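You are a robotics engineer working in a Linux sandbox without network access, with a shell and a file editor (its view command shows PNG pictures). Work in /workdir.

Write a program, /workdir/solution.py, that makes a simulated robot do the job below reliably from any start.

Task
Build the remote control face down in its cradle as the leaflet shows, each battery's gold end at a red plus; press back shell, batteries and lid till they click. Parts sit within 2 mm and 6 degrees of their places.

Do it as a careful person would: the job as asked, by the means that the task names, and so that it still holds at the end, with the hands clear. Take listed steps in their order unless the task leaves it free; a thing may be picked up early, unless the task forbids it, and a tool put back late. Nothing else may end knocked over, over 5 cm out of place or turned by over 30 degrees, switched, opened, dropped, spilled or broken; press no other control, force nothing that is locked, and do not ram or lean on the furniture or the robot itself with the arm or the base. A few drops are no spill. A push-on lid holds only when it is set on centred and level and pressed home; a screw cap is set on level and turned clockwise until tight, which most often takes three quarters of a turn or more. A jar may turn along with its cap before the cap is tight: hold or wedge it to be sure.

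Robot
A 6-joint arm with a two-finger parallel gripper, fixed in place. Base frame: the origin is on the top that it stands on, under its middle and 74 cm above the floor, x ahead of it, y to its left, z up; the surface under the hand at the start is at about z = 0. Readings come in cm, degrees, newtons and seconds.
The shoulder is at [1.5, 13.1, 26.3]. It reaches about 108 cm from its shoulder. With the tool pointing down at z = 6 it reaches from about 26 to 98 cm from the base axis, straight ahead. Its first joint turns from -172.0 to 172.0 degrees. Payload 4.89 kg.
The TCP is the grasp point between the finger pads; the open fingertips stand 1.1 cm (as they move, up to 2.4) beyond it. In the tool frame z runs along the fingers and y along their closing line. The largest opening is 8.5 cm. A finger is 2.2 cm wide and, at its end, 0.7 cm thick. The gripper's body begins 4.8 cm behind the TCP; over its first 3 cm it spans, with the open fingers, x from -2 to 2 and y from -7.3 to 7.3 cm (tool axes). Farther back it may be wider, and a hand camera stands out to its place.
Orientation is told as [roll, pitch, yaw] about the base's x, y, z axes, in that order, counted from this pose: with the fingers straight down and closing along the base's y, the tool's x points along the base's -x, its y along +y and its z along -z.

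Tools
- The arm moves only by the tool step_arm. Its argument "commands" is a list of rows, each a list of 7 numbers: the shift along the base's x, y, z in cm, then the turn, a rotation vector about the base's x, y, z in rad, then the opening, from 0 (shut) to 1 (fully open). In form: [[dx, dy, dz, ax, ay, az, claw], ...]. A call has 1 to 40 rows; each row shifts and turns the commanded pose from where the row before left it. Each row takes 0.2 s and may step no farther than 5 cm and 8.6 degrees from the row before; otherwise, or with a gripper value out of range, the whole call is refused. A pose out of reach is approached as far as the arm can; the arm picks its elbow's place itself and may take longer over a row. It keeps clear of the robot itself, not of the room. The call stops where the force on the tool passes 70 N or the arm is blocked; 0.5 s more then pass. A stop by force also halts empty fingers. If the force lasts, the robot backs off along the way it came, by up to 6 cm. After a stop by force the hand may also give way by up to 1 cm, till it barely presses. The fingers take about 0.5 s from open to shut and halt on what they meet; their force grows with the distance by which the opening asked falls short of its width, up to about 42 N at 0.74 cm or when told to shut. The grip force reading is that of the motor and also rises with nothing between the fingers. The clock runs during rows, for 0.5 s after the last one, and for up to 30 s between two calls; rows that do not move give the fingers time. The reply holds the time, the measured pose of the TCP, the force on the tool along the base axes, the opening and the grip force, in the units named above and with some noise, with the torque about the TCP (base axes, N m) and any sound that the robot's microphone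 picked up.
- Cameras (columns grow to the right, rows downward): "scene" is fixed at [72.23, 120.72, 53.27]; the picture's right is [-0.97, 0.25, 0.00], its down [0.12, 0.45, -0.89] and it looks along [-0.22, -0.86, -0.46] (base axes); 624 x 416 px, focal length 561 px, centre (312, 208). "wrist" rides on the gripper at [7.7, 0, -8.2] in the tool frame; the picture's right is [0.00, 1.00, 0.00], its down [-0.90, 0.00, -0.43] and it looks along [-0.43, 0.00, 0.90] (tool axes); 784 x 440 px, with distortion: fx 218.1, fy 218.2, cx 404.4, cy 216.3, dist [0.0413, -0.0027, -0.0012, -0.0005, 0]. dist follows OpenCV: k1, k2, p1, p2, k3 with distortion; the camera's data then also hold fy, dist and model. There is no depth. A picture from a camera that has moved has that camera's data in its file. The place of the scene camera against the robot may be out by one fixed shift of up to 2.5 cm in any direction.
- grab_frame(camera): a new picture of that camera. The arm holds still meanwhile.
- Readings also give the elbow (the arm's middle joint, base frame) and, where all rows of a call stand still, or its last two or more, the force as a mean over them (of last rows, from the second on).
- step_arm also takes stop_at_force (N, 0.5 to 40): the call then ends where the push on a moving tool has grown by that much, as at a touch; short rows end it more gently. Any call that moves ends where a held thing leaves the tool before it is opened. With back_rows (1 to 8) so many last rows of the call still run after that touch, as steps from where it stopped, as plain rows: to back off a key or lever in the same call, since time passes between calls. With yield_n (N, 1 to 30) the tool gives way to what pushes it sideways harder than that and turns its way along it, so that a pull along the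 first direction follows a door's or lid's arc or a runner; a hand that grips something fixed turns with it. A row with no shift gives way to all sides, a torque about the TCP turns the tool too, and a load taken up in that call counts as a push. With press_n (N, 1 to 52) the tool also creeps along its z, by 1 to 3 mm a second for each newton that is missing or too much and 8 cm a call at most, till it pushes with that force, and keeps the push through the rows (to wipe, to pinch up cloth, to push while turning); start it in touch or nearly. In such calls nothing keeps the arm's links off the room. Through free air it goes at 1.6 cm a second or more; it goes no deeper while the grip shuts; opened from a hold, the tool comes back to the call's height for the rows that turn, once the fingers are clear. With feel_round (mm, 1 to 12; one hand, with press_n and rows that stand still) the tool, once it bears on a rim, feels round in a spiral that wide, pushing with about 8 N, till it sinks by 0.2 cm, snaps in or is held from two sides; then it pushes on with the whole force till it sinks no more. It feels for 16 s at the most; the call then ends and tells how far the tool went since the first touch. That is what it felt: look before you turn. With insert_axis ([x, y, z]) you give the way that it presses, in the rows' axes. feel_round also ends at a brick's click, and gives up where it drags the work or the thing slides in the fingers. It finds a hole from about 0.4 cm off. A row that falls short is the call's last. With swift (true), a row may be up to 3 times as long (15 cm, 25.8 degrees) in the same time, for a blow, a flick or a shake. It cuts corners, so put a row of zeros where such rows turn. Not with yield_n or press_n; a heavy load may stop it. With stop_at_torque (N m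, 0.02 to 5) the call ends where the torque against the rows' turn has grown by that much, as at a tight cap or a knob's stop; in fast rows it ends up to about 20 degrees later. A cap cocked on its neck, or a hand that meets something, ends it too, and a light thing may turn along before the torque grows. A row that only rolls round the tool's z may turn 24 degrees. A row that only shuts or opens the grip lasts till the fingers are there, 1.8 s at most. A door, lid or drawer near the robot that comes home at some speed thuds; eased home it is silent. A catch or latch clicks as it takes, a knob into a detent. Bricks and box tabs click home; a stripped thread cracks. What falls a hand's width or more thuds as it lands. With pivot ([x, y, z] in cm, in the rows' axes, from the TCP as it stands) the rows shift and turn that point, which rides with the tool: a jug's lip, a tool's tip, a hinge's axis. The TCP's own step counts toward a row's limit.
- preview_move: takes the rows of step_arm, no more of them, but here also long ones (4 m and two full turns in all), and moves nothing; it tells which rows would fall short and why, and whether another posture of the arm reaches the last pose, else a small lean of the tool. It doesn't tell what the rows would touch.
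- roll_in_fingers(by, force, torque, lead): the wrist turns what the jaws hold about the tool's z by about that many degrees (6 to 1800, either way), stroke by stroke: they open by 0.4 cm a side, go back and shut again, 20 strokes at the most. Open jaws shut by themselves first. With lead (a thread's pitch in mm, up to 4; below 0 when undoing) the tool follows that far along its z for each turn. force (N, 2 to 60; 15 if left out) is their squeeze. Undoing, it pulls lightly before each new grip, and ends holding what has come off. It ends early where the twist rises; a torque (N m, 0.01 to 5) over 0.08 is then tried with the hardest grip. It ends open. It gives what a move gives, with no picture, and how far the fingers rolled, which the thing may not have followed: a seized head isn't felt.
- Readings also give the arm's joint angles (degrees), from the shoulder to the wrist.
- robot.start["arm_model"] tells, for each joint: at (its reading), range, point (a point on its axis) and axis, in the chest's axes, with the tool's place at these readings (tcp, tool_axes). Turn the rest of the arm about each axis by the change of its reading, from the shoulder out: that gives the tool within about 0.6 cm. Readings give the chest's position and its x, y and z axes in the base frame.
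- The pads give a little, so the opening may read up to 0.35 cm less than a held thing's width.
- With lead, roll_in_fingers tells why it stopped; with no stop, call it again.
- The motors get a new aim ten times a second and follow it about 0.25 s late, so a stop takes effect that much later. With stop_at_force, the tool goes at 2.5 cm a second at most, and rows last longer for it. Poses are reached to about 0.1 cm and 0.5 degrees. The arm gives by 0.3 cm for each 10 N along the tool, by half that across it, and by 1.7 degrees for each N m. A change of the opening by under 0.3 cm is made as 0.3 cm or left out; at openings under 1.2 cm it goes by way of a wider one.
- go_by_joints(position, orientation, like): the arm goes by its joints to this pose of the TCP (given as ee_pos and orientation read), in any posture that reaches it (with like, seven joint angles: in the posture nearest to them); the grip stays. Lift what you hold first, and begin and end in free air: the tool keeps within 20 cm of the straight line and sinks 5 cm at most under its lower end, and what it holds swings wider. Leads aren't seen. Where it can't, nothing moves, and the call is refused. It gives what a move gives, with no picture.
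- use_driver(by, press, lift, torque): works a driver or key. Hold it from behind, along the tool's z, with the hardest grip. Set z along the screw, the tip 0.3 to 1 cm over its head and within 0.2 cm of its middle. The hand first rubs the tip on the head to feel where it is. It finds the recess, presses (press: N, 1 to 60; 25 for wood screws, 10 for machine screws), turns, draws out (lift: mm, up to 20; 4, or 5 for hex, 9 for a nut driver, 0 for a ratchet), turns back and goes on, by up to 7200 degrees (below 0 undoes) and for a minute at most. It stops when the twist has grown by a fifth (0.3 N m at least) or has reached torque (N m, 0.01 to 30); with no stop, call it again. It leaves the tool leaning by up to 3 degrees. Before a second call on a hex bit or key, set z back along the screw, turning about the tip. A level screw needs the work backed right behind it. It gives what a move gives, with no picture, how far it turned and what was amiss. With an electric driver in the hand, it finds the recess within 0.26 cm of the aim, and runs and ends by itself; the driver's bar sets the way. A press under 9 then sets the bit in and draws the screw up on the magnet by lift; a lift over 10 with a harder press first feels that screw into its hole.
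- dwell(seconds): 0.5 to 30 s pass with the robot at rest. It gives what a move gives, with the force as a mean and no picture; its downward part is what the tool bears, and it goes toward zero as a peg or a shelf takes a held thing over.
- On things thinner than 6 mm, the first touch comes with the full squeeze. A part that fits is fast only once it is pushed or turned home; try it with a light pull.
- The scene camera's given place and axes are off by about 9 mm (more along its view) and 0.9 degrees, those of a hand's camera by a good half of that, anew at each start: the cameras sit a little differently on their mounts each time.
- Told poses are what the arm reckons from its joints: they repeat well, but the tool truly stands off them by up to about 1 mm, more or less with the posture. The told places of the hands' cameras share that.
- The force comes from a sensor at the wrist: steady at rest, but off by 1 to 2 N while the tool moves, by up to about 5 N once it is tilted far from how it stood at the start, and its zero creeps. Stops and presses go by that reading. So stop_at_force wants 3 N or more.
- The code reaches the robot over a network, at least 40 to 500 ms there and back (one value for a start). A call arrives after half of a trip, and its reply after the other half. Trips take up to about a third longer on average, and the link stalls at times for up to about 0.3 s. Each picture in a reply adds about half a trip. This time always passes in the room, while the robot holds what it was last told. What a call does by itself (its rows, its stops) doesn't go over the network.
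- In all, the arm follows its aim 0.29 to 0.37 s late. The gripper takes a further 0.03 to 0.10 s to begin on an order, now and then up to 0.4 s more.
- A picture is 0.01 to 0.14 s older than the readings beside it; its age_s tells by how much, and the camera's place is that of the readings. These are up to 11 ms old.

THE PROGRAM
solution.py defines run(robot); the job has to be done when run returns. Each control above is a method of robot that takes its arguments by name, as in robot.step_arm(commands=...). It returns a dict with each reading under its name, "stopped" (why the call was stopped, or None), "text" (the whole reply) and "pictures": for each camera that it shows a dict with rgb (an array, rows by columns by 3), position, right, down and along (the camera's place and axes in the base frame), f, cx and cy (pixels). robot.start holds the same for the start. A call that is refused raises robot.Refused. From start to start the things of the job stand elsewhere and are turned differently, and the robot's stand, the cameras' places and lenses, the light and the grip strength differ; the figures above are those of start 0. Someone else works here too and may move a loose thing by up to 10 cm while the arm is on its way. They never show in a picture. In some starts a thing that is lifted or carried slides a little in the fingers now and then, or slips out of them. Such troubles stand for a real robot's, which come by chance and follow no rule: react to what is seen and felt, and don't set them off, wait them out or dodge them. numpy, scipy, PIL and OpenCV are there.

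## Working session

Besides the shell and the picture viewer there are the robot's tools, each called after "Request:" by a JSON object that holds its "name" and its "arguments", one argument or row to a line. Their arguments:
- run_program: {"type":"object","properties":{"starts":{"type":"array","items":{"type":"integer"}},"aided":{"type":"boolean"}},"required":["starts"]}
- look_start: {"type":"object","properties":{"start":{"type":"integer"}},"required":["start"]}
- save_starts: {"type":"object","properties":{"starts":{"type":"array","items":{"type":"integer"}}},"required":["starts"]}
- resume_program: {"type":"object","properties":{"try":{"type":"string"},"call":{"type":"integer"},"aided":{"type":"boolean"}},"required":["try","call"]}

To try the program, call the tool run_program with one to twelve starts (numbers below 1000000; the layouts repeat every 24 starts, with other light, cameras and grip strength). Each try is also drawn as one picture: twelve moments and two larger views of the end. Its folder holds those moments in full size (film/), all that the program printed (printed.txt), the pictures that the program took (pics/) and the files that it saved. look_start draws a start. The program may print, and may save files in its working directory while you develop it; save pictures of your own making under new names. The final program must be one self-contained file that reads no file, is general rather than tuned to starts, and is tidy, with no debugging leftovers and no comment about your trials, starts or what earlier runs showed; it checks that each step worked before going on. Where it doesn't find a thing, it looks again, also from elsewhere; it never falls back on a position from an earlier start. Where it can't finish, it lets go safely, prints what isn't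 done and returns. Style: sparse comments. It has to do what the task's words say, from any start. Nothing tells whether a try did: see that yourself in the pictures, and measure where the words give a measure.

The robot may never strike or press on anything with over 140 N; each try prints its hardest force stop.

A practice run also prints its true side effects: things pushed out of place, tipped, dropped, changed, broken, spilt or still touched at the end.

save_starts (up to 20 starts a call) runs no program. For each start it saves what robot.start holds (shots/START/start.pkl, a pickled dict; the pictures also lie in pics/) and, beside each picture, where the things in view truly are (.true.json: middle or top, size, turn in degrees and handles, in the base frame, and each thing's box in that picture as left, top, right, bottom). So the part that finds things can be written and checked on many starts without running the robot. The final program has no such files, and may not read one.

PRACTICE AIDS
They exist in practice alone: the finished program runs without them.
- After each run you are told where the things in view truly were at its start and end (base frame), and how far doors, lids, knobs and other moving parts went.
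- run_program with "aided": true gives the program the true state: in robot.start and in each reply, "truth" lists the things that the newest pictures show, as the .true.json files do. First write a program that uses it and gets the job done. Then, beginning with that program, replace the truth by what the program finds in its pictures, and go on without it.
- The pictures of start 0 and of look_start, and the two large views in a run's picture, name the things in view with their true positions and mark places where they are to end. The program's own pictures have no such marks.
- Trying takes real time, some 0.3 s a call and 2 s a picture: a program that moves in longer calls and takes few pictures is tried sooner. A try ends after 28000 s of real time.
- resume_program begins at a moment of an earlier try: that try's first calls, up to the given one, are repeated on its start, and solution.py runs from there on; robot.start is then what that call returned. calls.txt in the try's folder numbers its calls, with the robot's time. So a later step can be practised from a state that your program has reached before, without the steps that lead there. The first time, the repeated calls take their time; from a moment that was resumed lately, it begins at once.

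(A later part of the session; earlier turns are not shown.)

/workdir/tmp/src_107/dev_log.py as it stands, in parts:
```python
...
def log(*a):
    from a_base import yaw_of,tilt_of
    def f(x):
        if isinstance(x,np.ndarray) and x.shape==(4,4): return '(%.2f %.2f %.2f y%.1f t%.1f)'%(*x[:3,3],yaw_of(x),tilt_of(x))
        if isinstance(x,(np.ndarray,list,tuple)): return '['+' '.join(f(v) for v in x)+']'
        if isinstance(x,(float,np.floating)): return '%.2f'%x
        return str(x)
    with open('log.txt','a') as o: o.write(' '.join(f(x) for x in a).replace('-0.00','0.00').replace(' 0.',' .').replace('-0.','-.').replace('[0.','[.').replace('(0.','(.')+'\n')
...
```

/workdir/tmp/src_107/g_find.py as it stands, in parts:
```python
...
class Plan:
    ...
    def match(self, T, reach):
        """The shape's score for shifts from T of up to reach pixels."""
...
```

```bash
cd /workdir; cat src/l_job.py; grep -n "LID" src/c_parts.py; cat dev/ck.py
```

```text
from k_hands import *  # dev


# ---------------------------------------------------------------- the job

class Step:
    """A part, what it goes into and its seat there. rim: the height at which it may first meet something;
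    floor: the least height for the fingertips; tops: points on it, with the tool's yaw, to feel or press it at;
    proud: how far it stands out till it is clicked home."""

    def __init__(self, name, into, seat, rim, floor, *tops, proud=0.0):
        self.name, self.into, self.seat, self.rim, self.floor, self.proud = name, into, seat, rim, floor, proud
        self.tops = [downward(*top) for top in tops]


CASE_STEPS = (
    Step('front shell', 'cradle', flat(0, 0, 1.6), 2.17, 0, (-1.5, -5.5, 0.2, 90), (1.5, -5.5, 0.2, 90), (0, 5.5, 0.2, 90)),
    Step('display frame', 'front shell', flat(0, 5.0, 0.2), 0.66, 0.33, (0, 0, 0.12, 90)),
    Step('display', 'front shell', flat(0, 5.0, 0.3), 0.6, 0.63, (0, 0, 0.33, 90)),
    Step('rocker', 'front shell', flat(-PITCH[0], 0.963, -0.26), 0.46, 0.68, (0.3, 0, 0.87, 90)),
    Step('power key', 'front shell', flat(PITCH[0], 1.941, -0.26), 0.46, 0.68, (-0.3, -0.3, 0.87, 90)),
    Step('key mat', 'front shell', flat(0, -0.014, -0.26), 0.46, 0.68, (0.3, -1, 0.87, 90)),
    Step('infrared window', 'front shell', flat(0, 7.69, 0.2), 0.94, 0.9, (0, 0.3, 1.2, 0)),
    Step('circuit board', 'front shell', flat(0, 1.725, 0.65), 1.25, 1.19, (0, -5.0, 0.17, 0), (0, 3.5, 0.17, 0)),
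    Step('back shell', 'front shell', flat(0, 0, 0.58), 1.35, 0, (0, 0, 1.65, 90), proud=0.12))
WINDOW_STEP = CASE_STEPS[6]
HIDES = {'circuit board': CASE_STEPS[2:7], 'back shell': CASE_STEPS[7:8]}
LID_STEP = Step('battery lid', 'back shell', flat(0, BAY, 1.45), 1.6, 1.74, (0, 0, 0.2, 90), proud=0.12)


def battery_step(name, side, plus):
    """side: which half of the bay; plus: the end of that half that has the red plus."""
    return Step(name, 'back shell', flat(0.71 * side, BAY, 0.87, 90 - 90 * plus), 2.1, 1.76,
                (-0.3 * side * plus, 0, 0.53, 90), proud=0.42)


class Builder(Hands):
    def __init__(self, robot):
        super().__init__(robot)
        self.unsure = False

    def base(self, step):
        return self.cradle if step.into == 'cradle' else self.parts[step.into].pose

    def seat(self, step):
        return self.base(step) @ step.seat

    def lower(self, step):
        """Lowers the held part towards its seat as far as the fingers may go; tells whether it got there."""
        def tool_at(z):
            return self.base(step) @ raised(step.seat, z - step.seat[2, 3]) @ inv(self.hold)

        rest = step.seat[2, 3] + step.proud
        self.carry(tool_at(step.rim + 1.8))
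        self.check_hold(around(self.scene(), self.seat(step)[:3, 3], 6))
        tips = tip_height(step.seat @ inv(self.hold), self.width)
        end = max(step.seat[2, 3] + step.floor - tips, rest - 0.1)
        self.settle(tool_at(max(step.rim + 0.15, end + 0.03)))
        if end < step.rim:
            self.creep(raised(self.tool, tool_at(end)[2, 3] - self.tool[2, 3]), 4)
        high = self.tool[2, 3] - tool_at(max(end, rest))[2, 3]
        if high > 0.2: log('!stuck', high)  # dev
        return end >= step.rim or high < 0.2

    def put(self, step):
        """Sets the held part in; tells whether it went down freely."""
        part = self.held
        freely = any(self.lower(step) for _ in range(3 if part.shape is BOARD else 1))
        if not freely:
            self.follow([self.aim] * 2, rest=0, press_n=8, feel_round=3)
            log(self.reply.get('the tool went since the first touch'), str(self.reply['stopped'])[:40])  # dev
            self.aim = self.tool
        log('put', inv(self.seat(step)) @ self.tool @ self.hold, self.reply['ft_force'])  # dev
        self.let_go()
        return freely

    def sighted(self, step, rise):
        """The likeness and pose of the part, taken to lie level at so much above its seat."""
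        part, seat = self.parts[step.name], raised(self.seat(step), rise)
        part.pose, self.opening = seat, FULL
        over = raised(pose(seat[:3, 3], downward(0, 0, 0, swing_and_yaw(self.aim)[1])[:3, :3]), 5.5)
        views = self.look_over(over, ((-3, 3.5), (-3, -3.5), (-7, 0)))
        starts = [seat]
        if part.radius > 5:
            starts.append(search(part.shape, spins(2, yaw_of(seat), 10), part.middle, views, 1.3, 8)[0][1])
        poses = [refine(part.shape, T, views, self.near(part), zooms_for(part), LEVEL) for T in starts]
        score, P = max(((likeness(part.shape, P, views, []), P) for P in poses), key=lambda found: found[0])
        log('sighted', score, inv(seat) @ P)  # dev
        snap(views[-1], [(part.shape, P)])  # dev
        return score, P

    def touch(self, T, opening=0.0):
        """Brings the fingertips down on the point of a pose; gives how much higher than that they meet something."""
        return self.come_down(min((backed(T @ flat(0, 0, 0, a), tip_of(opening)) for a in (0, 180)),
                                  key=lambda P: self.awkward(P, opening) + gap(P, self.aim)[1] / 90), opening)

    def height(self, T):
        height = self.touch(T)
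        self.back_off()
        return height

    def press_home(self, step, leeway):
        """Presses harder and harder till the part clicks; tells whether it is home."""
        top = self.seat(step) @ step.tops[0]
        if self.touch(top) < step.proud + 0.12 + leeway:
            for force in (20, 32, 44) if self.parts[step.name].shape is BATTERY else (32, 44, 52):
                if not self.clicked:
                    self.follow([self.aim] * 4, rest=0, press_n=force)
                    log('press', force, tip_height(self.tool, 0) - top[2, 3], self.reply['ft_force'])  # dev
        sunk = self.tool[2, 3] < backed(top, tip_of(0))[2, 3] + 0.05
        self.back_off()
        return self.clicked and (sunk or abs(self.height(top)) < 0.15 + leeway)

    def coax(self, step, radius):
        """Drags a part that sits a little off into its seat under a light press, and rubs it round there."""
        part, seat = self.parts[step.name], self.seat(step)
        here = flat(*part.pose[:2, 3], seat[2, 3], yaw_of(part.pose))
        self.touch(raised(here @ step.tops[0], step.proud + 0.3))
        goal = seat @ inv(here) @ self.aim
        ring = [pose((x, y, 0)) @ goal for x, y in disc(radius, n=12)]
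        self.follow(self.line(self.aim, goal, 0.08) + ring + ring[:4] + [goal], press_n=4)
        log('!coax', inv(seat) @ here, self.tool[2, 3] - goal[2, 3])  # dev
        self.aim = self.tool
        self.back_off()

    def at_seat(self, step):
        """Whether the part lies in or on its seat, roughly."""
        part, seat = self.parts[step.name], self.seat(step)
        for spin in (0, 180) if part.twofold else (0,):
            P = spun(part.shape, part.pose, spin)
            far, askew = gap(P, seat)
            if far < 1.2 and askew < 30:
                part.pose = P
                return True
        return False

    def is_placed(self, step, P, leeway):
        seat = self.seat(step)
        play = 0.45 if self.parts[step.name].shape in (FRONT, BATTERY) else 0.17 + leeway
        return np.linalg.norm((P - seat)[:2, 3]) < play and gap(P, seat)[1] < 4.5

    def is_down(self, step, P, leeway):
        """Feels whether a part that is seen at P is down in its seat; what has to click is pressed home."""
        part = self.parts[step.name]
        if part.shape is FRONT:
            heights = [self.height(P @ top) for top in step.tops]
            return np.ptp(heights) < 0.09 + leeway and abs(np.mean(heights)) < 0.33 + leeway
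        if step.proud:
            return self.press_home(step, leeway)
        heights = [self.height(self.seat(step) @ top) for top in step.tops]
        if min(heights) < -0.3:
            raise Trouble(f'the {part.name} is not in its seat')
        return np.abs(heights).max() < 0.075 + leeway

    def secure(self, step, felt):
        """Checks that the part sits in its seat and helps it in; tells whether that came about.
        felt: its height is known to be right, so that a clear sight of it will do."""
        part = self.parts[step.name]
        for k, radius in enumerate((0.15, 0.25, 0.3, None)):
            score, P = self.sighted(step, step.proud * (not self.clicked))
            if score > 0.12 and self.is_placed(step, P, 0.02 * k):
                if felt and k == 0 and score > 0.48 or self.is_down(step, P, 0.02 * k):
                    part.pose = P if part.shape is FRONT else self.seat(step)
                    return True
            part.pose = P
            seen = self.find(part, [part.middle]) or score > 0.12
            if not (seen and radius and self.at_seat(step)):
                return False
            self.coax(step, radius)

    def confirm(self, step, felt=False):
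        """Marks the part as built in if it is; the board counts only if it has not pushed the window out."""
        part = self.parts[step.name]
        part.seated = False
        part.seated = self.secure(step, felt) and (part.shape is not BOARD or self.confirm(WINDOW_STEP, True))
        return part.seated

    def gauge(self):
        """Sets the camera right against the seated front shell, whose height is felt."""
        front = self.parts['front shell']
        rise = self.touch(front.pose @ downward(0, -5.5, 0.2, 90), 2.5)
        self.back_off()
        self.opening, views = FULL, []
        for yaw in (0, 180):
            for x, y, z in ((0, 2, 4.2), (0, -4, 7), (6, -3, 6), (7, 4, 4.2), (-2, 6, 5.5)):
                T = front.pose @ flat(0, y, 0, yaw) @ downward(x, 0, z, 0)
                if self.room(T) > 1:
                    self.travel(T)
                    views.append(self.look())
        old = self.eye.fix.copy()  # dev
        front.pose, = calibrate(self.eye, [(FRONT, raised(front.pose, rise))], views, self.fixtures,
                                (0.3, 0.6, 1.2, 1.2), doubt=1e-4)
        log('gauge', len(views), rise, twist_of(inv(old) @ self.eye.fix) * (1, 1, 1, 57.3, 57.3, 57.3), inv(self.cradle) @ front.pose)  # dev
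        self.cradle, *self.trays = [refine(s, flat(*T[:2, 3], 0, yaw_of(T)), self.close_views, (), (0.4, 0.8), LEVEL)
                                    for s, T in self.fixtures]

    def orient(self, part, grip, spin):
        """Settles which face of the infrared window is the outer one, from views along it; closer ones if in doubt."""
        over = raised(spun(WINDOW, part.pose, spin) @ grip.pose, 3.2)
        lead = outward(part.pose, self.look_over(over, ((0, 0), (-3, 0), (2, 0))) + part.views, self.near(part))
        log('outward', lead)  # dev
        for end in (0, 180):
            if abs(lead) < 0.04:
                with suppress(Trouble):
                    views = [self.look_at(part.middle, yaw_of(part.pose) + end, back, 0, height)
                             for back, height in ((1, 12.5), (3, 10), (5, 9), (9, 7))]
                    lead += outward(part.pose, views + part.views, self.near(part))
                    log('outward', lead)  # dev
        part.pose = spun(WINDOW, part.pose, 180 * (lead < 0))

    def attempt(self, step):
        part = self.parts[step.name]
        if self.clear_round(part, 0):
            return
        plan = self.choose(part, self.seat(step), part.twofold)
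        if plan and part.shape is WINDOW:
            if self.at_seat(step):
                part.pose = spun(WINDOW, part.pose, 180)
            else:
                self.orient(part, *plan[:2])
            plan = self.choose(part, self.seat(step), False)
        if not plan:
            self.free(part)
            return
        grip, spin, wide = plan
        part.pose = spun(part.shape, part.pose, spin)
        self.take(part, grip, wide)
        self.confirm(step, self.put(step) and part.shape is BOARD)

    def get_clear(self):
        """Sets down what is held and lifts the hand."""
        if self.held:
            with suppress(Trouble):
                self.put_back()
        if self.held:
            self.let_go()
        self.rise_to(HIGH + 0.5)

    def on_the_work(self, part):
        front = self.parts['front shell']
        return front.seated and (np.abs(apply(inv(front.pose), part.middle)[:2]) < (3.5, 9)).all()

    def review(self, steps):
        """Checks that a stray part has not upset what was built in, before that is covered."""
        for step in steps:
            with suppress(*FAULTS):
                self.confirm(step)
            log('!review', step.name, self.parts[step.name].seated)  # dev
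            if not self.parts[step.name].seated:
                self.fit_in(step)
        self.unsure = False

    def fit_in(self, step):
        checkpoint(self, step.name)  # dev
        part, hidden, troubled = self.parts[step.name], HIDES.get(step.name, ()), False
        self.clicked = False
        for k in range(20):
            self.locate(part)
            astray = self.on_the_work(part)
            self.unsure |= astray
            if hidden and self.unsure and not astray:
                self.review(hidden)
                continue
            in_the_way = astray and not self.clicked and any(k % 4 == 3 or not self.parts[s.name].seated for s in hidden)
            try:
                if not (in_the_way and self.shift(part)):
                    (self.confirm if troubled and self.at_seat(step) else self.attempt)(step)
                troubled = False
            except FAULTS as trouble:
                log('!TROUBLE', trouble)  # dev
                print(f'Trying again: {trouble}.')
                self.get_clear()
                troubled = True
            if part.seated:
                return
        raise Trouble(f'the {part.name} does not go in')

    def battery_steps(self):
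        """Reads which end of each half of the bay has the red plus. The half nearer to the batteries comes first."""
        back, sides = self.parts['back shell'].pose, SIDES[::-1]
        view = self.look_at(apply(back, (0, BAY, 0.36)), yaw_of(back) + 90, 1, 0, 14)
        marks = apply(back, [[(0.71 * side, BAY + 1.45 * end, 0.36) for end in SIDES] for side in sides])
        green = tints(view.sample(*view.project(marks), 1.0)[0])[..., 2]
        log('plus', green)  # dev
        return [battery_step(f'{n} battery', side, SIDES[k]) for n, side, k in zip(('first', 'second'), sides, green.argmin(1))]

    def build(self):
        self.find_station()
        self.take_stock()
        self.fit_in(CASE_STEPS[0])
        self.gauge()
        for step in CASE_STEPS[1:]:
            self.fit_in(step)
        for step in (*self.battery_steps(), LID_STEP):
            self.fit_in(step)


def run(robot):
    builder = Builder(robot)
    builder = BUILDER[0] if BUILDER else builder  # dev
    try:
        builder.build()
        print('The remote control is built.')
    except FAULTS as trouble:
        left = [name for name, part in builder.parts.items() if not part.seated and part.shape is not FILTER]
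        log('!STOPPED', trouble)  # dev
        print(f'Stopped: {trouble}. Not built in: {", ".join(left)}.')
    with suppress(*FAULTS):
        builder.get_clear()
        builder.move(raised(builder.aim, 10))
92:LID = Shape().box(3.08, 5.42, 0, 0, 0, 0.15, 'white') \
"""Checkpoints: wraps the robot, counts calls, pickles the builder before each step."""
import os; os.environ['OMP_NUM_THREADS']='1'; os.environ['OPENBLAS_NUM_THREADS']='1'
import sys; sys.path[:0]=['/workdir/src','/workdir/dev']
import pickle,glob
import l_job, c_parts
from l_job import *
from dev_log import log,snap
SH={k:v for k,v in vars(c_parts).items() if isinstance(v,Shape)}; SH.update(T0=TRAYS[0],T1=TRAYS[1]); ID={id(v):k for k,v in SH.items()}
class Counted:
    def __init__(s,r,n=0): s.r=r; s.n=n; s.start=r.start; s.Refused=r.Refused; s.truth={}; s.last={}
    def __getattr__(s,k):
        f=getattr(s.r,k)
        def g(**a):
            s.n+=1; out=f(**a)
            if 'passed its limit' in out['text'] or 'leant' in out['text'] or 'blocked' in out['text']: log('!FORCE call',s.n,str(out['stopped'])[:70])
            if k=='grab_frame':
                for t in out.get('truth',()): s.last.setdefault(t['name'],[]).append((s.n,t))
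            with open('texts.txt','a') as o: o.write(f'{s.n} {k} '+' | '.join(l for l in out['text'].split('\n') if not l.startswith(('time_s','ee_pos','orientation','ft_force','mean force','torque','width','grip_force','joint angles','elbow','joints allow','chest')))+' '+str([q for q in out if q not in ('text','stopped','time_s','ee_pos','orientation','ft_force','mean force','torque','width','grip_force','joint angles','elbow','pictures','truth','chest position','chest axes')])+'\n')
            if k=='grab_frame' and 'truth' in out: s.truth=out['truth']
            return out
        return g
class P(pickle.Pickler):
    def persistent_id(s,o):
        if isinstance(o,Counted): return 'robot'
        return ID.get(id(o)) if isinstance(o,Shape) else None
WANT={'display frame':(0,5,0),'display':(0,5,0),'temperature rocker':(-1.767,.963,0),'power key':(1.767,1.941,0),'key mat':(0,0,0),'infrared window':(0,7.715,0),'circuit board':(0,1.79,0),'back shell':(0,0,0),'battery lid':(0,BAY,0)}
def audit(b):
    L=b.robot.last
    if 'front shell' not in L: return
    f=L['front shell'][-1][1]; F=flat(*f['centre'],f['yaw']); out=[]
    for n,w in WANT.items():
        if n in L:
            t=L[n][-1][1]; d=apply(inv(F),t['centre'])-w
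            out.append('%s %.1f %.1f z%.1f y%.0f t%d'%(n.split()[-1],d[0],d[1],t['centre'][2],wrap(t['yaw']-f['yaw']),t['tilt']))
    c,t=zip(*L.get('black battery',[(0,None)]))
    for t in [q for k,q in zip(c,t) if q and k==c[-1]]:
        d=apply(inv(F),t['centre']); out.append('bat %.1f %.1f z%.1f y%.0f'%(d[0],d[1]-BAY,t['centre'][2],wrap(t['yaw']-f['yaw'])))
    log('AUDIT',' | '.join(out).replace('-0.0','0').replace('0.0','0').replace('y-0','y0'))
def save(b,tag):
    P(open(f'ck_{tag}.pkl','wb')).dump((b.robot.n,b)); log('== checkpoint',tag,'call',b.robot.n,b.bias)
def restore(robot,run,tag):
    r=Counted(robot)
    class U(pickle.Unpickler):
        def persistent_load(s,k): return r if k=='robot' else SH[k]
    r.n,b=U(open(f'/workdir/runs/{run}/ck_{tag}.pkl','rb')).load()
    vars(b).setdefault('unsure',False); vars(b).setdefault('mount',MOUNT); vars(b).setdefault('offsets',[0]*14)
    for p in b.parts.values():
        for k,v in vars(all_parts()[p.name]).items(): vars(p).setdefault(k,v)
        p.tips=all_parts()[p.name].tips
    return b
import dev_log; dev_log.HOOK[:]=[save]
def fresh(robot): return Builder(Counted(robot))

def whole(robot):
    import traceback
    BUILDER[:]=[fresh(robot)]
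    try: l_job.run(robot)
    except Exception: log('!CRASH',traceback.format_exc()[-600:]); raise
    audit(BUILDER[0]); log('END')
STEPS={s.name:s for s in (*CASE_STEPS,battery_step('first battery',1,1),battery_step('second battery',-1,-1),LID_STEP)}
def onward(robot,run,name,last='battery lid'):
    b=restore(robot,run,name.replace(' ','_')); names=list(STEPS)
    for n in names[names.index(name):names.index(last)+1]:
        b.fit_in(STEPS[n])
        if n=='front shell': b.gauge()
    return b

DROP={}
_put=Builder.put
def put(self,step):
    if DROP.get(step.name):
        share=DROP[step.name].pop(0); move=self.move
        def broken(*goals,pace=4.5,**o):
            self.move=move; del self.__dict__['move']
            path=self.through(self.aim,*goals,pace=pace); k=min(int(share*len(path)),len(path)-1); path=(path+[path[-1]]*3)[:k+4]
            rows=self.rows(path)
            for r in rows[k:]: r[6]=min(1,r[6]+.13)
            self.opening=rows[-1][6]*FULL
            for i in range(0,len(rows),40): self.reply=self.robot.step_arm(commands=rows[i:i+40])
            self.aim=self.tool; log('!INJECT',share); self.lose(path[k+1])
        self.move=broken
    return _put(self,step)
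Builder.put=put

import k_plan
def upset(b,name,want=150):
    part=b.parts[name]; real=k_plan.tilt_of
    for k in range(3):
        b.locate(part)
        if real(part.pose)>want: break
        try:
            k_plan.tilt_of=lambda T:180-real(T)
            plan=b.choose_shift(part); k_plan.tilt_of=real
            b.take(part,*plan[:2]); b.set_down(plan[2]); b.fallen(part,part.pose,4); b.rise_to(HIGH)
        except Trouble as t: log('!upset',t); b.get_clear()
        finally: k_plan.tilt_of=real
    part.misses=[]; log('== upset',name,part.pose)

_pin=k_plan.pin_down; NPIN=[0]
def pin_down(part,spot,views,known,reach=1.5):
    out=_pin(part,spot,views,known,reach)
    if os.path.exists('texts.txt'): P(open(f'pin{dev_log.COUNT[0]+1:03d}.pkl','wb')).dump((part.name,spot,views,known,reach))
    return out
k_plan.pin_down=pin_down
def loadpin(run,n):
    class U(pickle.Unpickler):
        def persistent_load(s,k): return SH[k]
    name,*a=U(open(sorted(glob.glob(f'/workdir/runs/*{run}*/pin{n:03d}.pkl'))[-1],'rb')).load()
    return all_parts()[name],*a

def stress(robot,n=3):
    """whole run with n injected drops"""
    import random
    rnd=random.Random(str(robot.start['ee_pos'])+str(robot.start['pictures']['wrist']['rgb'][::50,::50].sum()))
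    for name in rnd.sample(list(STEPS),n): DROP[name]=[rnd.choice((rnd.random(),rnd.random(),0.9))]
    log('DROP',DROP); whole(robot)

def irviews(robot,run):
    b=restore(robot,run,'infrared_window'); part=b.parts['infrared window']; b.locate(part); out={}
    b.opening=2.0
    for end in (0,180):
        P=spun(WINDOW,part.pose,end); yaw=yaw_of(P); mid=part.middle
        for k,(back,h) in enumerate(((7.7,13.5),(4.7,13.5),(11,12),(1,12.5),(5,9),(9,7),(3,10))):
            try: out[end,k]=b.look_at(mid,yaw,back,0,h)
            except Trouble as t: log(end,k,t)
    tr=b.robot.last['infrared window'][-1][1]
    pickle.dump((part.pose,out,part.views,b.near(part),tr),open('ir.pkl','wb'))
```

```bash
cd /workdir; awk '/battery lid/{f=1} f' runs/108_start286/log.txt | cut -c1-260 | tail -120 | head -70; ls runs/108_start286 | head -30
```

```text
inspect battery lid .86 (51.27 -5.81 .90 y-162.1 t179.4)
  snap 61
shift 18.90 [(50.51 -6.45 2.92 y40.0 t135.0) (48.89 40.39 2.00 y39.6 t120.0) (47.19 38.99 1.56 y-140.9 t75.0)]
take battery lid .71 (51.27 -5.81 .90 y174.2 t180.0) .00 .01
ground .08
at grip [-.01 -.01 .03] None
gripped 5.24 5.42 .60 [-.60 -2.80 2.40]
gripped 4.84 5.42 .00 [-1.30 -3.40 3.10]
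gripped 4.48 5.42 .70 [-1.60 -2.60 5.10]
gripped 4.08 5.42 1.00 [-1.40 -2.80 6.00]
!TROUBLE the battery lid is not held
inspect battery lid .84 (51.84 -6.44 .91 y-21.9 t179.4)
  snap 62
inspect battery lid .86 (51.84 -6.43 .91 y-171.2 t179.6)
  snap 63
drag inf None
shift 17.92 [(51.70 -6.31 3.16 y-44.0 t135.0) (48.91 40.40 2.28 y39.6 t120.0) (47.19 38.99 2.68 y129.9 t75.0)]
take battery lid .73 (51.84 -6.44 .91 y108.6 t180.0) .00 .01
ground .03
at grip [-.12 .03 .13] None
gripped 2.81 3.08 .10 [.00 -1.00 1.30]
gripped 2.52 3.08 .20 [.30 -.70 1.60]
gripped 2.12 3.08 .00 [-.10 -.60 1.90]
gripped 1.68 3.08 .10 [.10 -1.50 4.30]
!TROUBLE the battery lid is not held
inspect battery lid .79 (52.06 -6.26 .91 y-53.9 t179.2)
  snap 64
inspect battery lid .83 (52.06 -6.24 .91 y-148.5 t179.8)
  snap 65
shift 19.06 [(52.49 -6.61 3.17 y-42.0 t135.0) (48.75 40.29 2.13 y39.6 t120.0) (47.19 38.99 3.26 y129.3 t75.0)]
take battery lid .70 (52.06 -6.23 .91 y14.7 t180.0) .01 .03
ground -.34
at grip [-.27 .03 .24] None
gripped 2.81 3.08 .00 [-.40 -1.30 .70]
gripped 2.52 3.08 .00 [-.10 -1.30 1.00]
gripped 2.12 3.08 .00 [.00 -1.20 .90]
gripped 1.84 3.08 .10 [.00 -1.20 .80]
!TROUBLE the battery lid is not held
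inspect battery lid .69 (52.09 -6.05 .91 y59.4 t178.7)
  snap 66
inspect battery lid .79 (52.08 -6.04 .91 y-109.3 t179.6)
  snap 67
shift 18.21 [(50.80 -4.92 3.17 y-41.0 t135.0) (49.20 40.66 3.73 y39.6 t120.0) (47.19 38.99 2.67 y129.7 t75.0)]
take battery lid .71 (52.09 -6.03 .91 y123.6 t180.0) .00 .01
ground .00
at grip [-.05 .01 .05] None
gripped 2.88 3.08 .60 [-.60 -1.10 4.20]
gripped 2.52 3.08 .10 [.00 -1.30 5.60]
gripped 2.04 3.08 .00 [-.20 -.30 6.60]
gripped 1.64 3.08 .40 [-.10 -1.20 6.60]
!TROUBLE the battery lid is not held
inspect battery lid .77 (52.09 -6.03 .84 y-144.1 t179.2)
  snap 68
inspect battery lid .82 (52.08 -6.04 .87 y136.2 t179.5)
  snap 69
shift 18.72 [(49.64 -3.94 3.13 y-40.0 t135.0) (49.48 40.94 5.22 y39.6 t120.0) (47.19 38.99 2.69 y-49.4 t75.0)]
take battery lid .70 (52.08 -6.04 .87 y-164.7 t180.0) .00 .01
ground .19
at grip [.06 -.03 -.09] None
gripped 2.81 3.08 .00 [.00 -1.10 .50]
gripped 2.52 3.08 .30 [.10 -1.60 .70]
gripped 2.12 3.08 .10 [-.10 -1.60 1.00]
gripped 1.68 3.08 .00 [-.50 -1.70 .70]
!TROUBLE the battery lid is not held
inspect battery lid .77 (52.31 -5.87 .89 y-79.3 t179.6)
  snap 70
inspect battery lid .82 (52.29 -5.87 .90 y-165.1 t179.1)
  snap 71
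drag inf None
shift 16.57 [(51.57 -5.26 3.15 y-40.0 t135.0) (49.05 40.53 3.03 y39.6 t120.0) (47.19 38.99 2.71 y131.1 t75.0)]
calls.txt
ck_back_shell.pkl
ck_battery_lid.pkl
ck_circuit_board.pkl
ck_display.pkl
ck_display_frame.pkl
ck_first_battery.pkl
ck_front_shell.pkl
ck_infrared_window.pkl
ck_key_mat.pkl
ck_power_key.pkl
ck_rocker.pkl
ck_second_battery.pkl
film
film.png
log.txt
pics
pin001.pkl
pin002.pkl
pin005.pkl
pin008.pkl
pin011.pkl
pin014.pkl
pin017.pkl
pin020.pkl
pin023.pkl
pin027.pkl
pin030.pkl
pin032.pkl
pin035.pkl
```

```bash
cd /workdir; awk '/checkpoint battery_lid/{f=1} f' runs/108_start286/log.txt | cut -c1-200 | head -60; sed -n 85,104p src/c_parts.py; grep -n "TRAYS\|STANDS" -A6 src/c_parts.py | head -50
```

```text
== checkpoint battery_lid call 573 [.05 -.01 -.01]
inspect battery lid .86 (47.54 -7.13 1.61 y-134.6 t1.8)
  snap 39
take battery lid .87 (47.55 -7.09 1.62 y-134.7 t0.0) .01 .10
at grip [.02 .00 -.02] None
gripped 3.08 3.08 16.60 [.60 .10 .60]
lost (48.25 -3.28 3.45 y-134.4 t0.0)
!TROUBLE the battery lid has slipped out
inspect battery lid .89 (49.36 -4.68 .87 y92.9 t179.2)
  snap 40
inspect battery lid .87 (49.34 -4.67 .90 y54.3 t179.4)
  snap 41
shift 17.66 [(48.17 -5.54 2.93 y37.0 t135.0) (48.99 40.47 2.44 y39.6 t120.0) (47.19 38.99 1.55 y-140.7 t75.0)]
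take battery lid .45 (49.33 -4.66 .90 y18.6 t180.0) .00 .03
ground .10
at grip [-.01 .00 .01] None
gripped 5.20 5.42 .00 [-1.20 -1.60 4.70]
gripped 4.80 5.42 .70 [-1.80 -2.00 6.70]
gripped 4.24 5.42 2.10 [-3.80 -2.20 11.50]
gripped 3.88 5.42 1.60 [-4.20 -2.20 11.80]
!TROUBLE the battery lid is not held
inspect battery lid .89 (49.63 -4.84 .87 y23.3 t177.3)
  snap 42
inspect battery lid .87 (49.62 -4.83 .89 y10.0 t179.0)
  snap 43
shift 17.29 [(51.14 -3.62 2.92 y-140.0 t135.0) (49.05 40.59 2.99 y39.6 t120.0) (47.19 38.99 1.63 y-138.3 t75.0)]
take battery lid .88 (49.62 -4.84 .90 y-66.5 t180.0) .01 .02
ground .06
at grip [-.08 .06 .05] None
gripped 4.76 5.43 .00 [1.90 1.60 5.80]
gripped 4.76 5.43 .20 [1.60 1.50 5.80]
gripped 4.36 5.43 2.40 [1.40 1.90 7.60]
gripped 4.04 5.43 2.00 [.80 3.40 9.40]
!TROUBLE the battery lid is not held
inspect battery lid .89 (49.69 -4.90 .91 y103.3 t179.0)
  snap 44
inspect battery lid .88 (49.67 -4.90 .92 y-18.5 t179.7)
  snap 45
shift 17.73 [(48.27 -5.95 2.73 y-143.0 t122.0) (45.40 37.52 2.86 y39.6 t135.0) (47.07 38.89 1.56 y39.2 t77.0)]
take battery lid .97 (49.67 -4.89 .92 y63.7 t180.0) .01 .02
ground .04
at grip [.13 -.02 .21] None
gripped 5.24 5.42 1.00 [-2.40 -3.30 4.70]
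gripped 4.80 5.42 .50 [-2.80 -3.10 7.10]
gripped 4.44 5.42 1.10 [-3.10 -3.00 9.50]
gripped 4.08 5.42 .70 [-2.70 -3.20 9.40]
!TROUBLE the battery lid is not held
inspect battery lid .89 (49.92 -5.00 .87 y-170.6 t178.4)
  snap 46
inspect battery lid .87 (49.90 -4.99 .90 y-163.9 t179.2)
  snap 47
drag inf None
shift 17.86 [(51.29 -3.94 2.72 y37.0 t122.0) (45.40 37.52 2.86 y39.6 t135.0) (47.07 38.89 1.56 y-140.7 t77.0)]
take battery lid .88 (49.89 -5.00 .90 y121.8 t180.0) .00 .05
ground .07
at grip [.11 .00 .13] None
gripped 5.16 5.42 1.40 [1.10 1.00 3.50]
gripped 4.72 5.42 2.50 [.50 1.80 7.80]
gripped 4.32 5.42 1.80 [1.70 2.70 6.60]
gripped 3.96 5.42 2.50 [1.90 1.00 9.00]
    .box(3.58, 0.5, 0, -1.43, 0.18, 0.32, 'pink').done('white')
ROCKER = keys_shape([(0, -0.5), (0, 0.5)], rect(1.44, 3.7), 'navy')
POWER = keys_shape([(0, 0)], rect(1.44, 1.7), 'orange')
MAT = keys_shape([(0, 1), (0, 0), (1, 0), (-1, -1), (0, -1), (1, -1)],
                 [(-2.487, -2.8), (2.487, -2.8), (2.487, 0.96), (0.92, 0.96), (0.92, 2.8), (-0.92, 2.8),
                  (-0.92, -1.02), (-2.487, -1.02)], 'grey')
WINDOW = Shape().box(2.19, 0.78, 0, 0, 0, 1.15, 'ruby').box(2.88, 0.21, 0, 0.05, 0.01, 0.54, 'ruby').done()
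LID = Shape().box(3.08, 5.42, 0, 0, 0, 0.15, 'white') \
    .mark(np.array([(0, 0.12), (0.5, 1.08), (-0.5, 1.08)]), 0.15, 'slate').done()
PLANK = 18.4, 20.0, 0, 0, 0, 0.8
TRAYS = (wooden(PLANK, *((0.36, 0.46, x, y, 0.8, 1.15) for x in (2.31, 3.33, 6.73, 7.74) for y in (0.42, -2.4))),
         wooden(PLANK, *((3.0, 0.6, 4.6, y, 0.8, 1.62) for y in (4.84, -5.27))))
STANDS = (wooden((1.85, 3.7, 5.1, 5.75, 0.8, 1.53), *((3.2, 0.6, -5.15, y, 0.8, 1.53) for y in (-1.85, 5.7))),
          wooden(*((2.35, 2.15, -5.05, y, 0.8, 1.53) for y in (5.4, -1.98))))
FILTER = Shape().box(5.0, 16.8, 0, 0, 0, 1.6, 'black').done()
SLOPE = 60.0
LEAFLET = Shape()
for row in range(6):
    LEAFLET.prism(rect(42, 5.1, 0, 5.1 * row + 2.55), -0.1, 0, 'print', T=pose(R=turn('x', SLOPE)))
LEAFLET.done()
95:TRAYS = (wooden(PLANK, *((0.36, 0.46, x, y, 0.8, 1.15) for x in (2.31, 3.33, 6.73, 7.74) for y in (0.42, -2.4))),
96-         wooden(PLANK, *((3.0, 0.6, 4.6, y, 0.8, 1.62) for y in (4.84, -5.27))))
97:STANDS = (wooden((1.85, 3.7, 5.1, 5.75, 0.8, 1.53), *((3.2, 0.6, -5.15, y, 0.8, 1.53) for y in (-1.85, 5.7))),
98-          wooden(*((2.35, 2.15, -5.05, y, 0.8, 1.53) for y in (5.4, -1.98))))
99-FILTER = Shape().box(5.0, 16.8, 0, 0, 0, 1.6, 'black').done()
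100-SLOPE = 60.0
101-LEAFLET = Shape()
102-for row in range(6):
103-    LEAFLET.prism(rect(42, 5.1, 0, 5.1 * row + 2.55), -0.1, 0, 'print', T=pose(R=turn('x', SLOPE)))
```

```bash
cd /workdir; cat dev/P; dev/P 286:54,55,56,61 ; ls tmp/s.png
```

```text
#!/usr/bin/env python3
"""P run:snap ... -> tmp/s.png (raw+overlay), run may be a start number of the last batch that has it"""
import sys,glob,cv2,numpy as np
ims=[]; W,H=(520,260)
for a in sys.argv[1:]:
    r,ns=a.split(':'); run=sorted(glob.glob(f'/workdir/runs/*{r}'))[-1]
    for n in ns.split(','):
        im=cv2.imread(f'{run}/snap{int(n):03d}.jpg'); im=np.clip(255*(1.15*im/255.)**.75,0,255).astype(np.uint8)
        k=min(W/im.shape[1],H/im.shape[0]); im=cv2.resize(im,None,fx=k,fy=k,interpolation=cv2.INTER_AREA if k<1 else cv2.INTER_CUBIC)[:H,:W]
        o=np.zeros((H,W,3),np.uint8); o[:im.shape[0],:im.shape[1]]=im; cv2.putText(o,r[-3:]+':'+n,(4,16),0,.55,(0,255,255),1,cv2.LINE_AA); ims.append(o)
n=min(3,len(ims))
while len(ims)%n: ims.append(ims[0]*0)
cv2.imwrite('/workdir/tmp/s.png',np.vstack([np.hstack(ims[i:i+n]) for i in range(0,len(ims),n)]))
tmp/s.png
```

View /workdir/tmp/s.png

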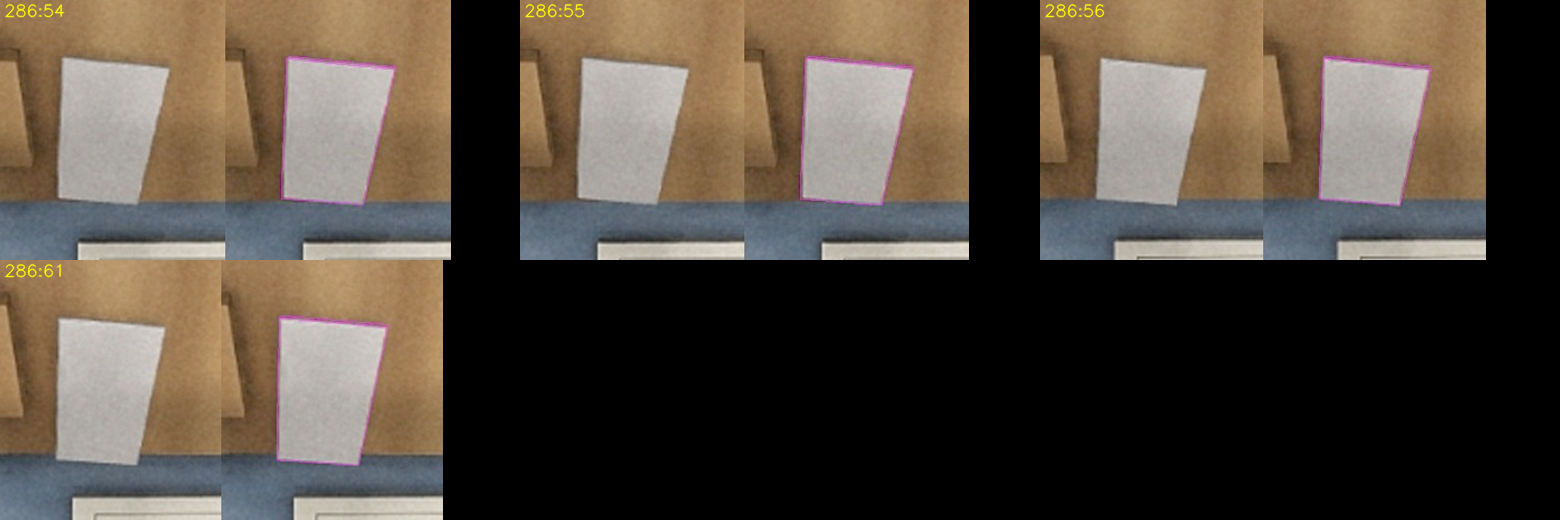

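```bash
cd /workdir; python3 - <<'E'
import glob,re
for f in sorted(glob.glob('runs/*/log.txt')):
    L=open(f).read().split('\n')
    for i,l in enumerate(L):
        m=re.match(r'take battery lid \S+ \((\S+) (\S+) (\S+) y\S+ t(\S+)\)',l)
        if m and (float(m[3])<1.25 or float(m[4])>6) and '108_start286' not in f:
            sh=re.findall(r't(\d+)\.\d\)',L[i-1])[:1] if L[i-1].startswith('shift') else ''
            nxt=[x[:44] for x in L[i+1:i+8] if x.startswith(('ground','gripped','!TROUBLE','lost'))]
            print(f[5:-8],'z',m[3],'t',m[4],sh,' | '.join(nxt[:3]))
E
sed -n 1,70p src/a_base.py | grep -n "tip_of" -A4; grep -n "def tip_of" -B2 -A8 src/*.py; grep -n "def tip_height" -A5 src/*.py; grep -n "def grip" -A8 src/e_arm.py
```

```text
037_start59 z 1.15 t 0.0 ['135'] ground .53
037_start59 z .16 t 9.9 ['122'] ground .53
047_start80 z -.07 t 180.0 ['135'] ground .29 | gripped 5.25 5.42 3.10 [-1.00 -3.30 10.80]
047_start80 z -.08 t 180.0 ['135'] ground .29 | gripped 5.25 5.42 4.10 [-.40 -4.20 11.40]
047_start80 z -.01 t 180.0 ['135'] ground .25 | gripped 5.21 5.42 1.60 [.20 -1.00 9.10] | gripped 4.87 5.42 2.80 [.50 -2.90 9.70]
047_start80 z -.06 t 180.0 ['135'] ground .30 | gripped 5.21 5.42 1.90 [.00 -1.70 10.40] | gripped 4.87 5.42 3.50 [-.20 -3.80 10.90]
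047_start80 z -.06 t 180.0 ['135'] ground .29 | gripped 5.21 5.42 3.10 [-.50 -3.40 10.30]
047_start80 z -.06 t 180.0 ['135'] ground .29 | gripped 5.21 5.42 3.40 [-.20 -3.20 10.80]
047_start80 z -.04 t 180.0 ['135'] ground .27 | gripped 5.25 5.42 3.10 [.10 -3.20 10.40]
047_start80 z 3.98 t 180.0 ['135'] ground .13 | gripped 2.83 3.08 .50 [-1.10 -.20 2.90] | gripped 2.42 3.08 .00 [-1.20 -.70 2.70]
047_start80 z 3.91 t 180.0 ['122'] ground .11 | gripped 5.21 5.42 .10 [.00 -2.50 -1.00] | gripped 4.79 5.42 .40 [.10 -1.90 -.20]
047_start80 z 3.82 t 180.0 ['122'] ground .08 | gripped 5.21 5.45 1.00 [1.20 -1.60 -.50] | gripped 4.79 5.45 .60 [1.30 -2.00 .20]
047_start80 z 3.90 t 180.0 ['122'] ground .10 | gripped 2.83 3.08 .00 [-1.10 .10 -.10] | gripped 2.45 3.08 .30 [-1.00 -.10 .40]
047_start80 z 3.81 t 180.0 ['122'] ground .09 | gripped 2.83 3.08 .10 [-1.10 -.30 .30] | gripped 2.55 3.08 .50 [-.70 -.40 2.70]
047_start80 z 3.90 t 180.0 ['135'] ground .13 | gripped 2.80 3.08 .00 [-.60 .10 1.10] | gripped 2.42 3.08 .20 [-1.10 -.10 1.40]
047_start80 z 3.84 t 180.0 ['135'] !TROUBLE the battery lid has moved
047_start80 z 3.83 t 180.0 ['122'] ground .10 | gripped 5.42 5.65 .10 [1.10 1.00 3.40] | gripped 5.08 5.65 .60 [1.30 .60 3.40]
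052_start80 z .82 t 0.0 ['135'] ground .03 | gripped 5.42 5.42 16.10 [.20 -1.70 -1.20] | ground -.02
052_start80 z -.01 t 0.0  ground -.02 | gripped 3.08 3.08 16.60 [-.90 .20 -.20] | lost (20.33 17.38 3.37 y-2.6 t0.0)
052_start80 z 1.37 t 11.8  gripped 2.87 3.08 .40 [.80 -1.00 1.30]
052_start80 z 1.36 t 11.3  gripped 3.08 3.08 17.10 [-1.50 .20 -.10] | lost (6.49 7.17 .89 y2.0 t8.1)
052_start80 z .83 t 0.0 ['135'] ground .02 | gripped 5.39 5.42 16.30 [.10 -1.60 2.40]
052_start80 z .01 t 0.0  ground -.04 | gripped 3.08 3.08 17.20 [-.40 -.30 .00]
052_start80 z .84 t 0.0  ground -.06 | gripped 3.08 3.08 17.30 [-.70 -1.10 .00]
052_start80 z .80 t 0.0  ground -.03 | gripped 3.08 3.08 17.10 [1.00 -.90 .90]
052_start80 z .03 t 0.0 ['150'] ground .24 | gripped 5.21 5.42 .10 [.00 -2.00 -.30] | gripped 4.79 5.42 .00 [.00 -1.70 -.30]
052_start80 z .01 t 0.0 ['135'] ground .01 | gripped 5.39 5.42 17.40 [.20 .30 1.70] | lost (-8.91 -17.03 3.22 y162.7 t20.9)
052_start80 z .02 t 0.0  ground -.07 | gripped 3.08 3.08 16.80 [-.90 -.90 -.20] | lost (-8.51 -17.99 3.94 y-101.2 t29.2)
052_start80 z 1.27 t 17.7 ['180'] ground -.02 | gripped 5.11 5.43 .70 [.20 -1.50 2.80] | gripped 4.79 5.43 .20 [-.20 -1.00 5.50]
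052_start80 z .81 t 0.0 ['135'] ground .01 | gripped 5.42 5.42 17.40 [-.70 -1.30 -.30] | lost (-5.78 .08 2.57 y-9.8 t2.7)
052_start80 z .82 t 0.0 ['135'] ground -.01 | gripped 5.42 5.42 17.50 [-.70 -1.00 1.80] | lost (-3.57 -1.06 3.65 y-5.4 t0.9)
052_start80 z .55 t 13.7 ['175'] ground -.14 | gripped 5.42 5.44 17.00 [.60 -.70 .60]
052_start80 z .01 t 0.0  ground -.02 | gripped 3.08 3.08 16.70 [-.80 .10 .30]
052_start80 z .81 t 0.0  ground -.05 | gripped 3.08 3.08 16.60 [2.20 -.80 .10]
052_start80 z 1.27 t 18.8 ['165'] ground .01 | gripped 5.42 5.43 16.70 [.40 -1.50 .50] | lost (-20.79 -28.04 6.58 y7.6 t15.6)
052_start80 z .00 t 0.0  ground -.02 | gripped 3.08 3.08 16.80 [-.90 -.80 3.10]
052_start80 z .44 t 8.9  gripped 2.76 3.08 .00 [-.40 -1.50 1.20]
052_start80 z .46 t 8.4  gripped 2.87 3.08 3.40 [.30 -.90 1.10]
052_start80 z .46 t 9.0  gripped 3.04 3.08 16.00 [-.30 -.40 1.20]
052_start80 z 1.27 t 17.6  ground .08
052_start80 z 1.27 t 18.0 ['180'] ground .08 | gripped 5.25 5.44 .60 [.50 -1.00 3.80] | gripped 4.87 5.44 .70 [-.20 -.60 9.10]
052_start80 z .81 t 0.0 ['122'] ground .03 | gripped 5.42 5.42 17.20 [.70 -2.60 .50] | lost (-10.30 -11.30 2.34 y1.7 t1.4)
052_start80 z 1.31 t 10.2  gripped 3.08 3.08 17.90 [.30 -.40 1.70]
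052_start80 z .03 t 0.0 ['150'] ground .34 | gripped 5.28 5.42 2.50 [-1.70 -7.20 11.50] | gripped 4.55 5.42 4.00 [-1.70 -2.30 13.80]
052_start80 z .06 t 0.0 ['135'] ground .03 | gripped 5.42 5.42 16.60 [.60 1.20 3.60]
052_start80 z .02 t 0.0  ground -.05 | gripped 3.08 3.08 16.50 [.90 -.70 5.50]
052_start80 z .04 t 0.0 ['135'] ground .03 | gripped 4.93 5.42 2.30 [.10 .90 6.30] | gripped 4.51 5.42 .40 [.40 -.10 7.50]
052_start80 z .04 t 0.0 ['150'] ground .07 | gripped 5.39 5.42 17.10 [.10 -1.30 .80]
052_start80 z .00 t 0.0  ground -.02 | gripped 3.08 3.08 16.80 [-1.50 -.40 4.30]
052_start80 z 1.31 t 20.3 ['180'] ground .02 | gripped 5.25 5.43 .50 [.40 .00 4.90] | gripped 4.79 5.43 1.10 [-.50 -.40 8.50]
052_start80 z .81 t 0.0 ['135'] ground .01 | gripped 3.11 3.13 16.10 [1.20 -.40 1.30]
052_start80 z .01 t 0.0  ground -.06 | gripped 3.08 3.08 16.80 [-.20 -1.70 .10]
052_start80 z .83 t 0.0  ground -.09 | gripped 3.08 3.08 17.60 [1.00 -.50 .90]
052_start80 z 1.34 t 19.4 ['165'] ground -.01 | gripped 5.42 5.43 16.60 [-.40 -.70 1.00] | ground -.03
052_start80 z .01 t 0.0  ground -.03 | gripped 3.08 3.08 16.80 [-2.10 1.10 .90]
052_start80 z .00 t 0.0  ground -.08 | gripped 3.08 3.08 16.70 [-1.30 -.80 .20] | lost (-3.56 3.03 3.62 y-77.9 t23.6)
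052_start80 z .52 t 16.3 ['180'] ground -.03 | gripped 5.42 5.44 16.90 [-.50 -.60 .80] | ground -.05
052_start80 z .01 t 0.0  ground -.05 | gripped 3.08 3.08 17.40 [1.10 -.50 1.00]
073_start144 z .07 t 0.0 ['180'] ground -.05 | gripped 5.20 5.42 1.00 [-1.40 -.80 4.20] | gripped 4.73 5.42 .70 [-1.60 -.80 6.50]
073_start144 z .04 t 0.0 ['150'] ground .01 | gripped 5.41 5.42 18.40 [.70 -.90 2.10]
073_start144 z .03 t 0.0  ground -.09 | gripped 3.09 3.08 18.40 [-1.00 -1.00 .30]
073_start145 z 1.28 t 10.8  gripped 3.07 3.08 17.40 [.20 -.10 .50]
073_start151 z .87 t 0.0  ground -.09 | gripped 3.09 3.08 18.00 [-.30 -.20 -.60]
src/e_arm.py-16-
src/e_arm.py-17-
src/e_arm.py:18:def tip_of(width):
src/e_arm.py-19-    """How far the fingertips stand beyond the TCP at an opening."""
src/e_arm.py-20-    return np.sqrt(5.7 ** 2 - (width / 2 - 0.55) ** 2) - 3.21 - max(0.045 - width / 60, 0)
src/e_arm.py-21-
src/e_arm.py-22-
src/e_arm.py-23-def tip_height(T, width):
src/e_arm.py-24-    """The height of the fingertips' lowest corner."""
src/e_arm.py-25-    return apply(T, [(k * HALF_TIP, 0, tip_of(width)) for k in SIDES])[:, 2].min()
src/e_arm.py-26-
src/e_arm.py:23:def tip_height(T, width):
src/e_arm.py-24-    """The height of the fingertips' lowest corner."""
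src/e_arm.py-25-    return apply(T, [(k * HALF_TIP, 0, tip_of(width)) for k in SIDES])[:, 2].min()
src/e_arm.py-26-
src/e_arm.py-27-
src/e_arm.py-28-def hand_shape(width, spare=0.0, cache={}):
152:    def grip(self, opening):
153-        self.opening = opening
154-        self.follow([self.aim] * 3, rest=0)
155-        return self.width
156-
157-    def set_mount(self, picture):
158-        """The camera may be told to sit off its usual place. That shift turns with the tool; the readings' bias doesn't."""
159-        R = self.tool[:3, :3]
160-        self.offsets.append(np.c_[R, np.eye(3), picture['position'] - (self.reply['ee_pos'] + R @ MOUNT[:3, 3])])
```

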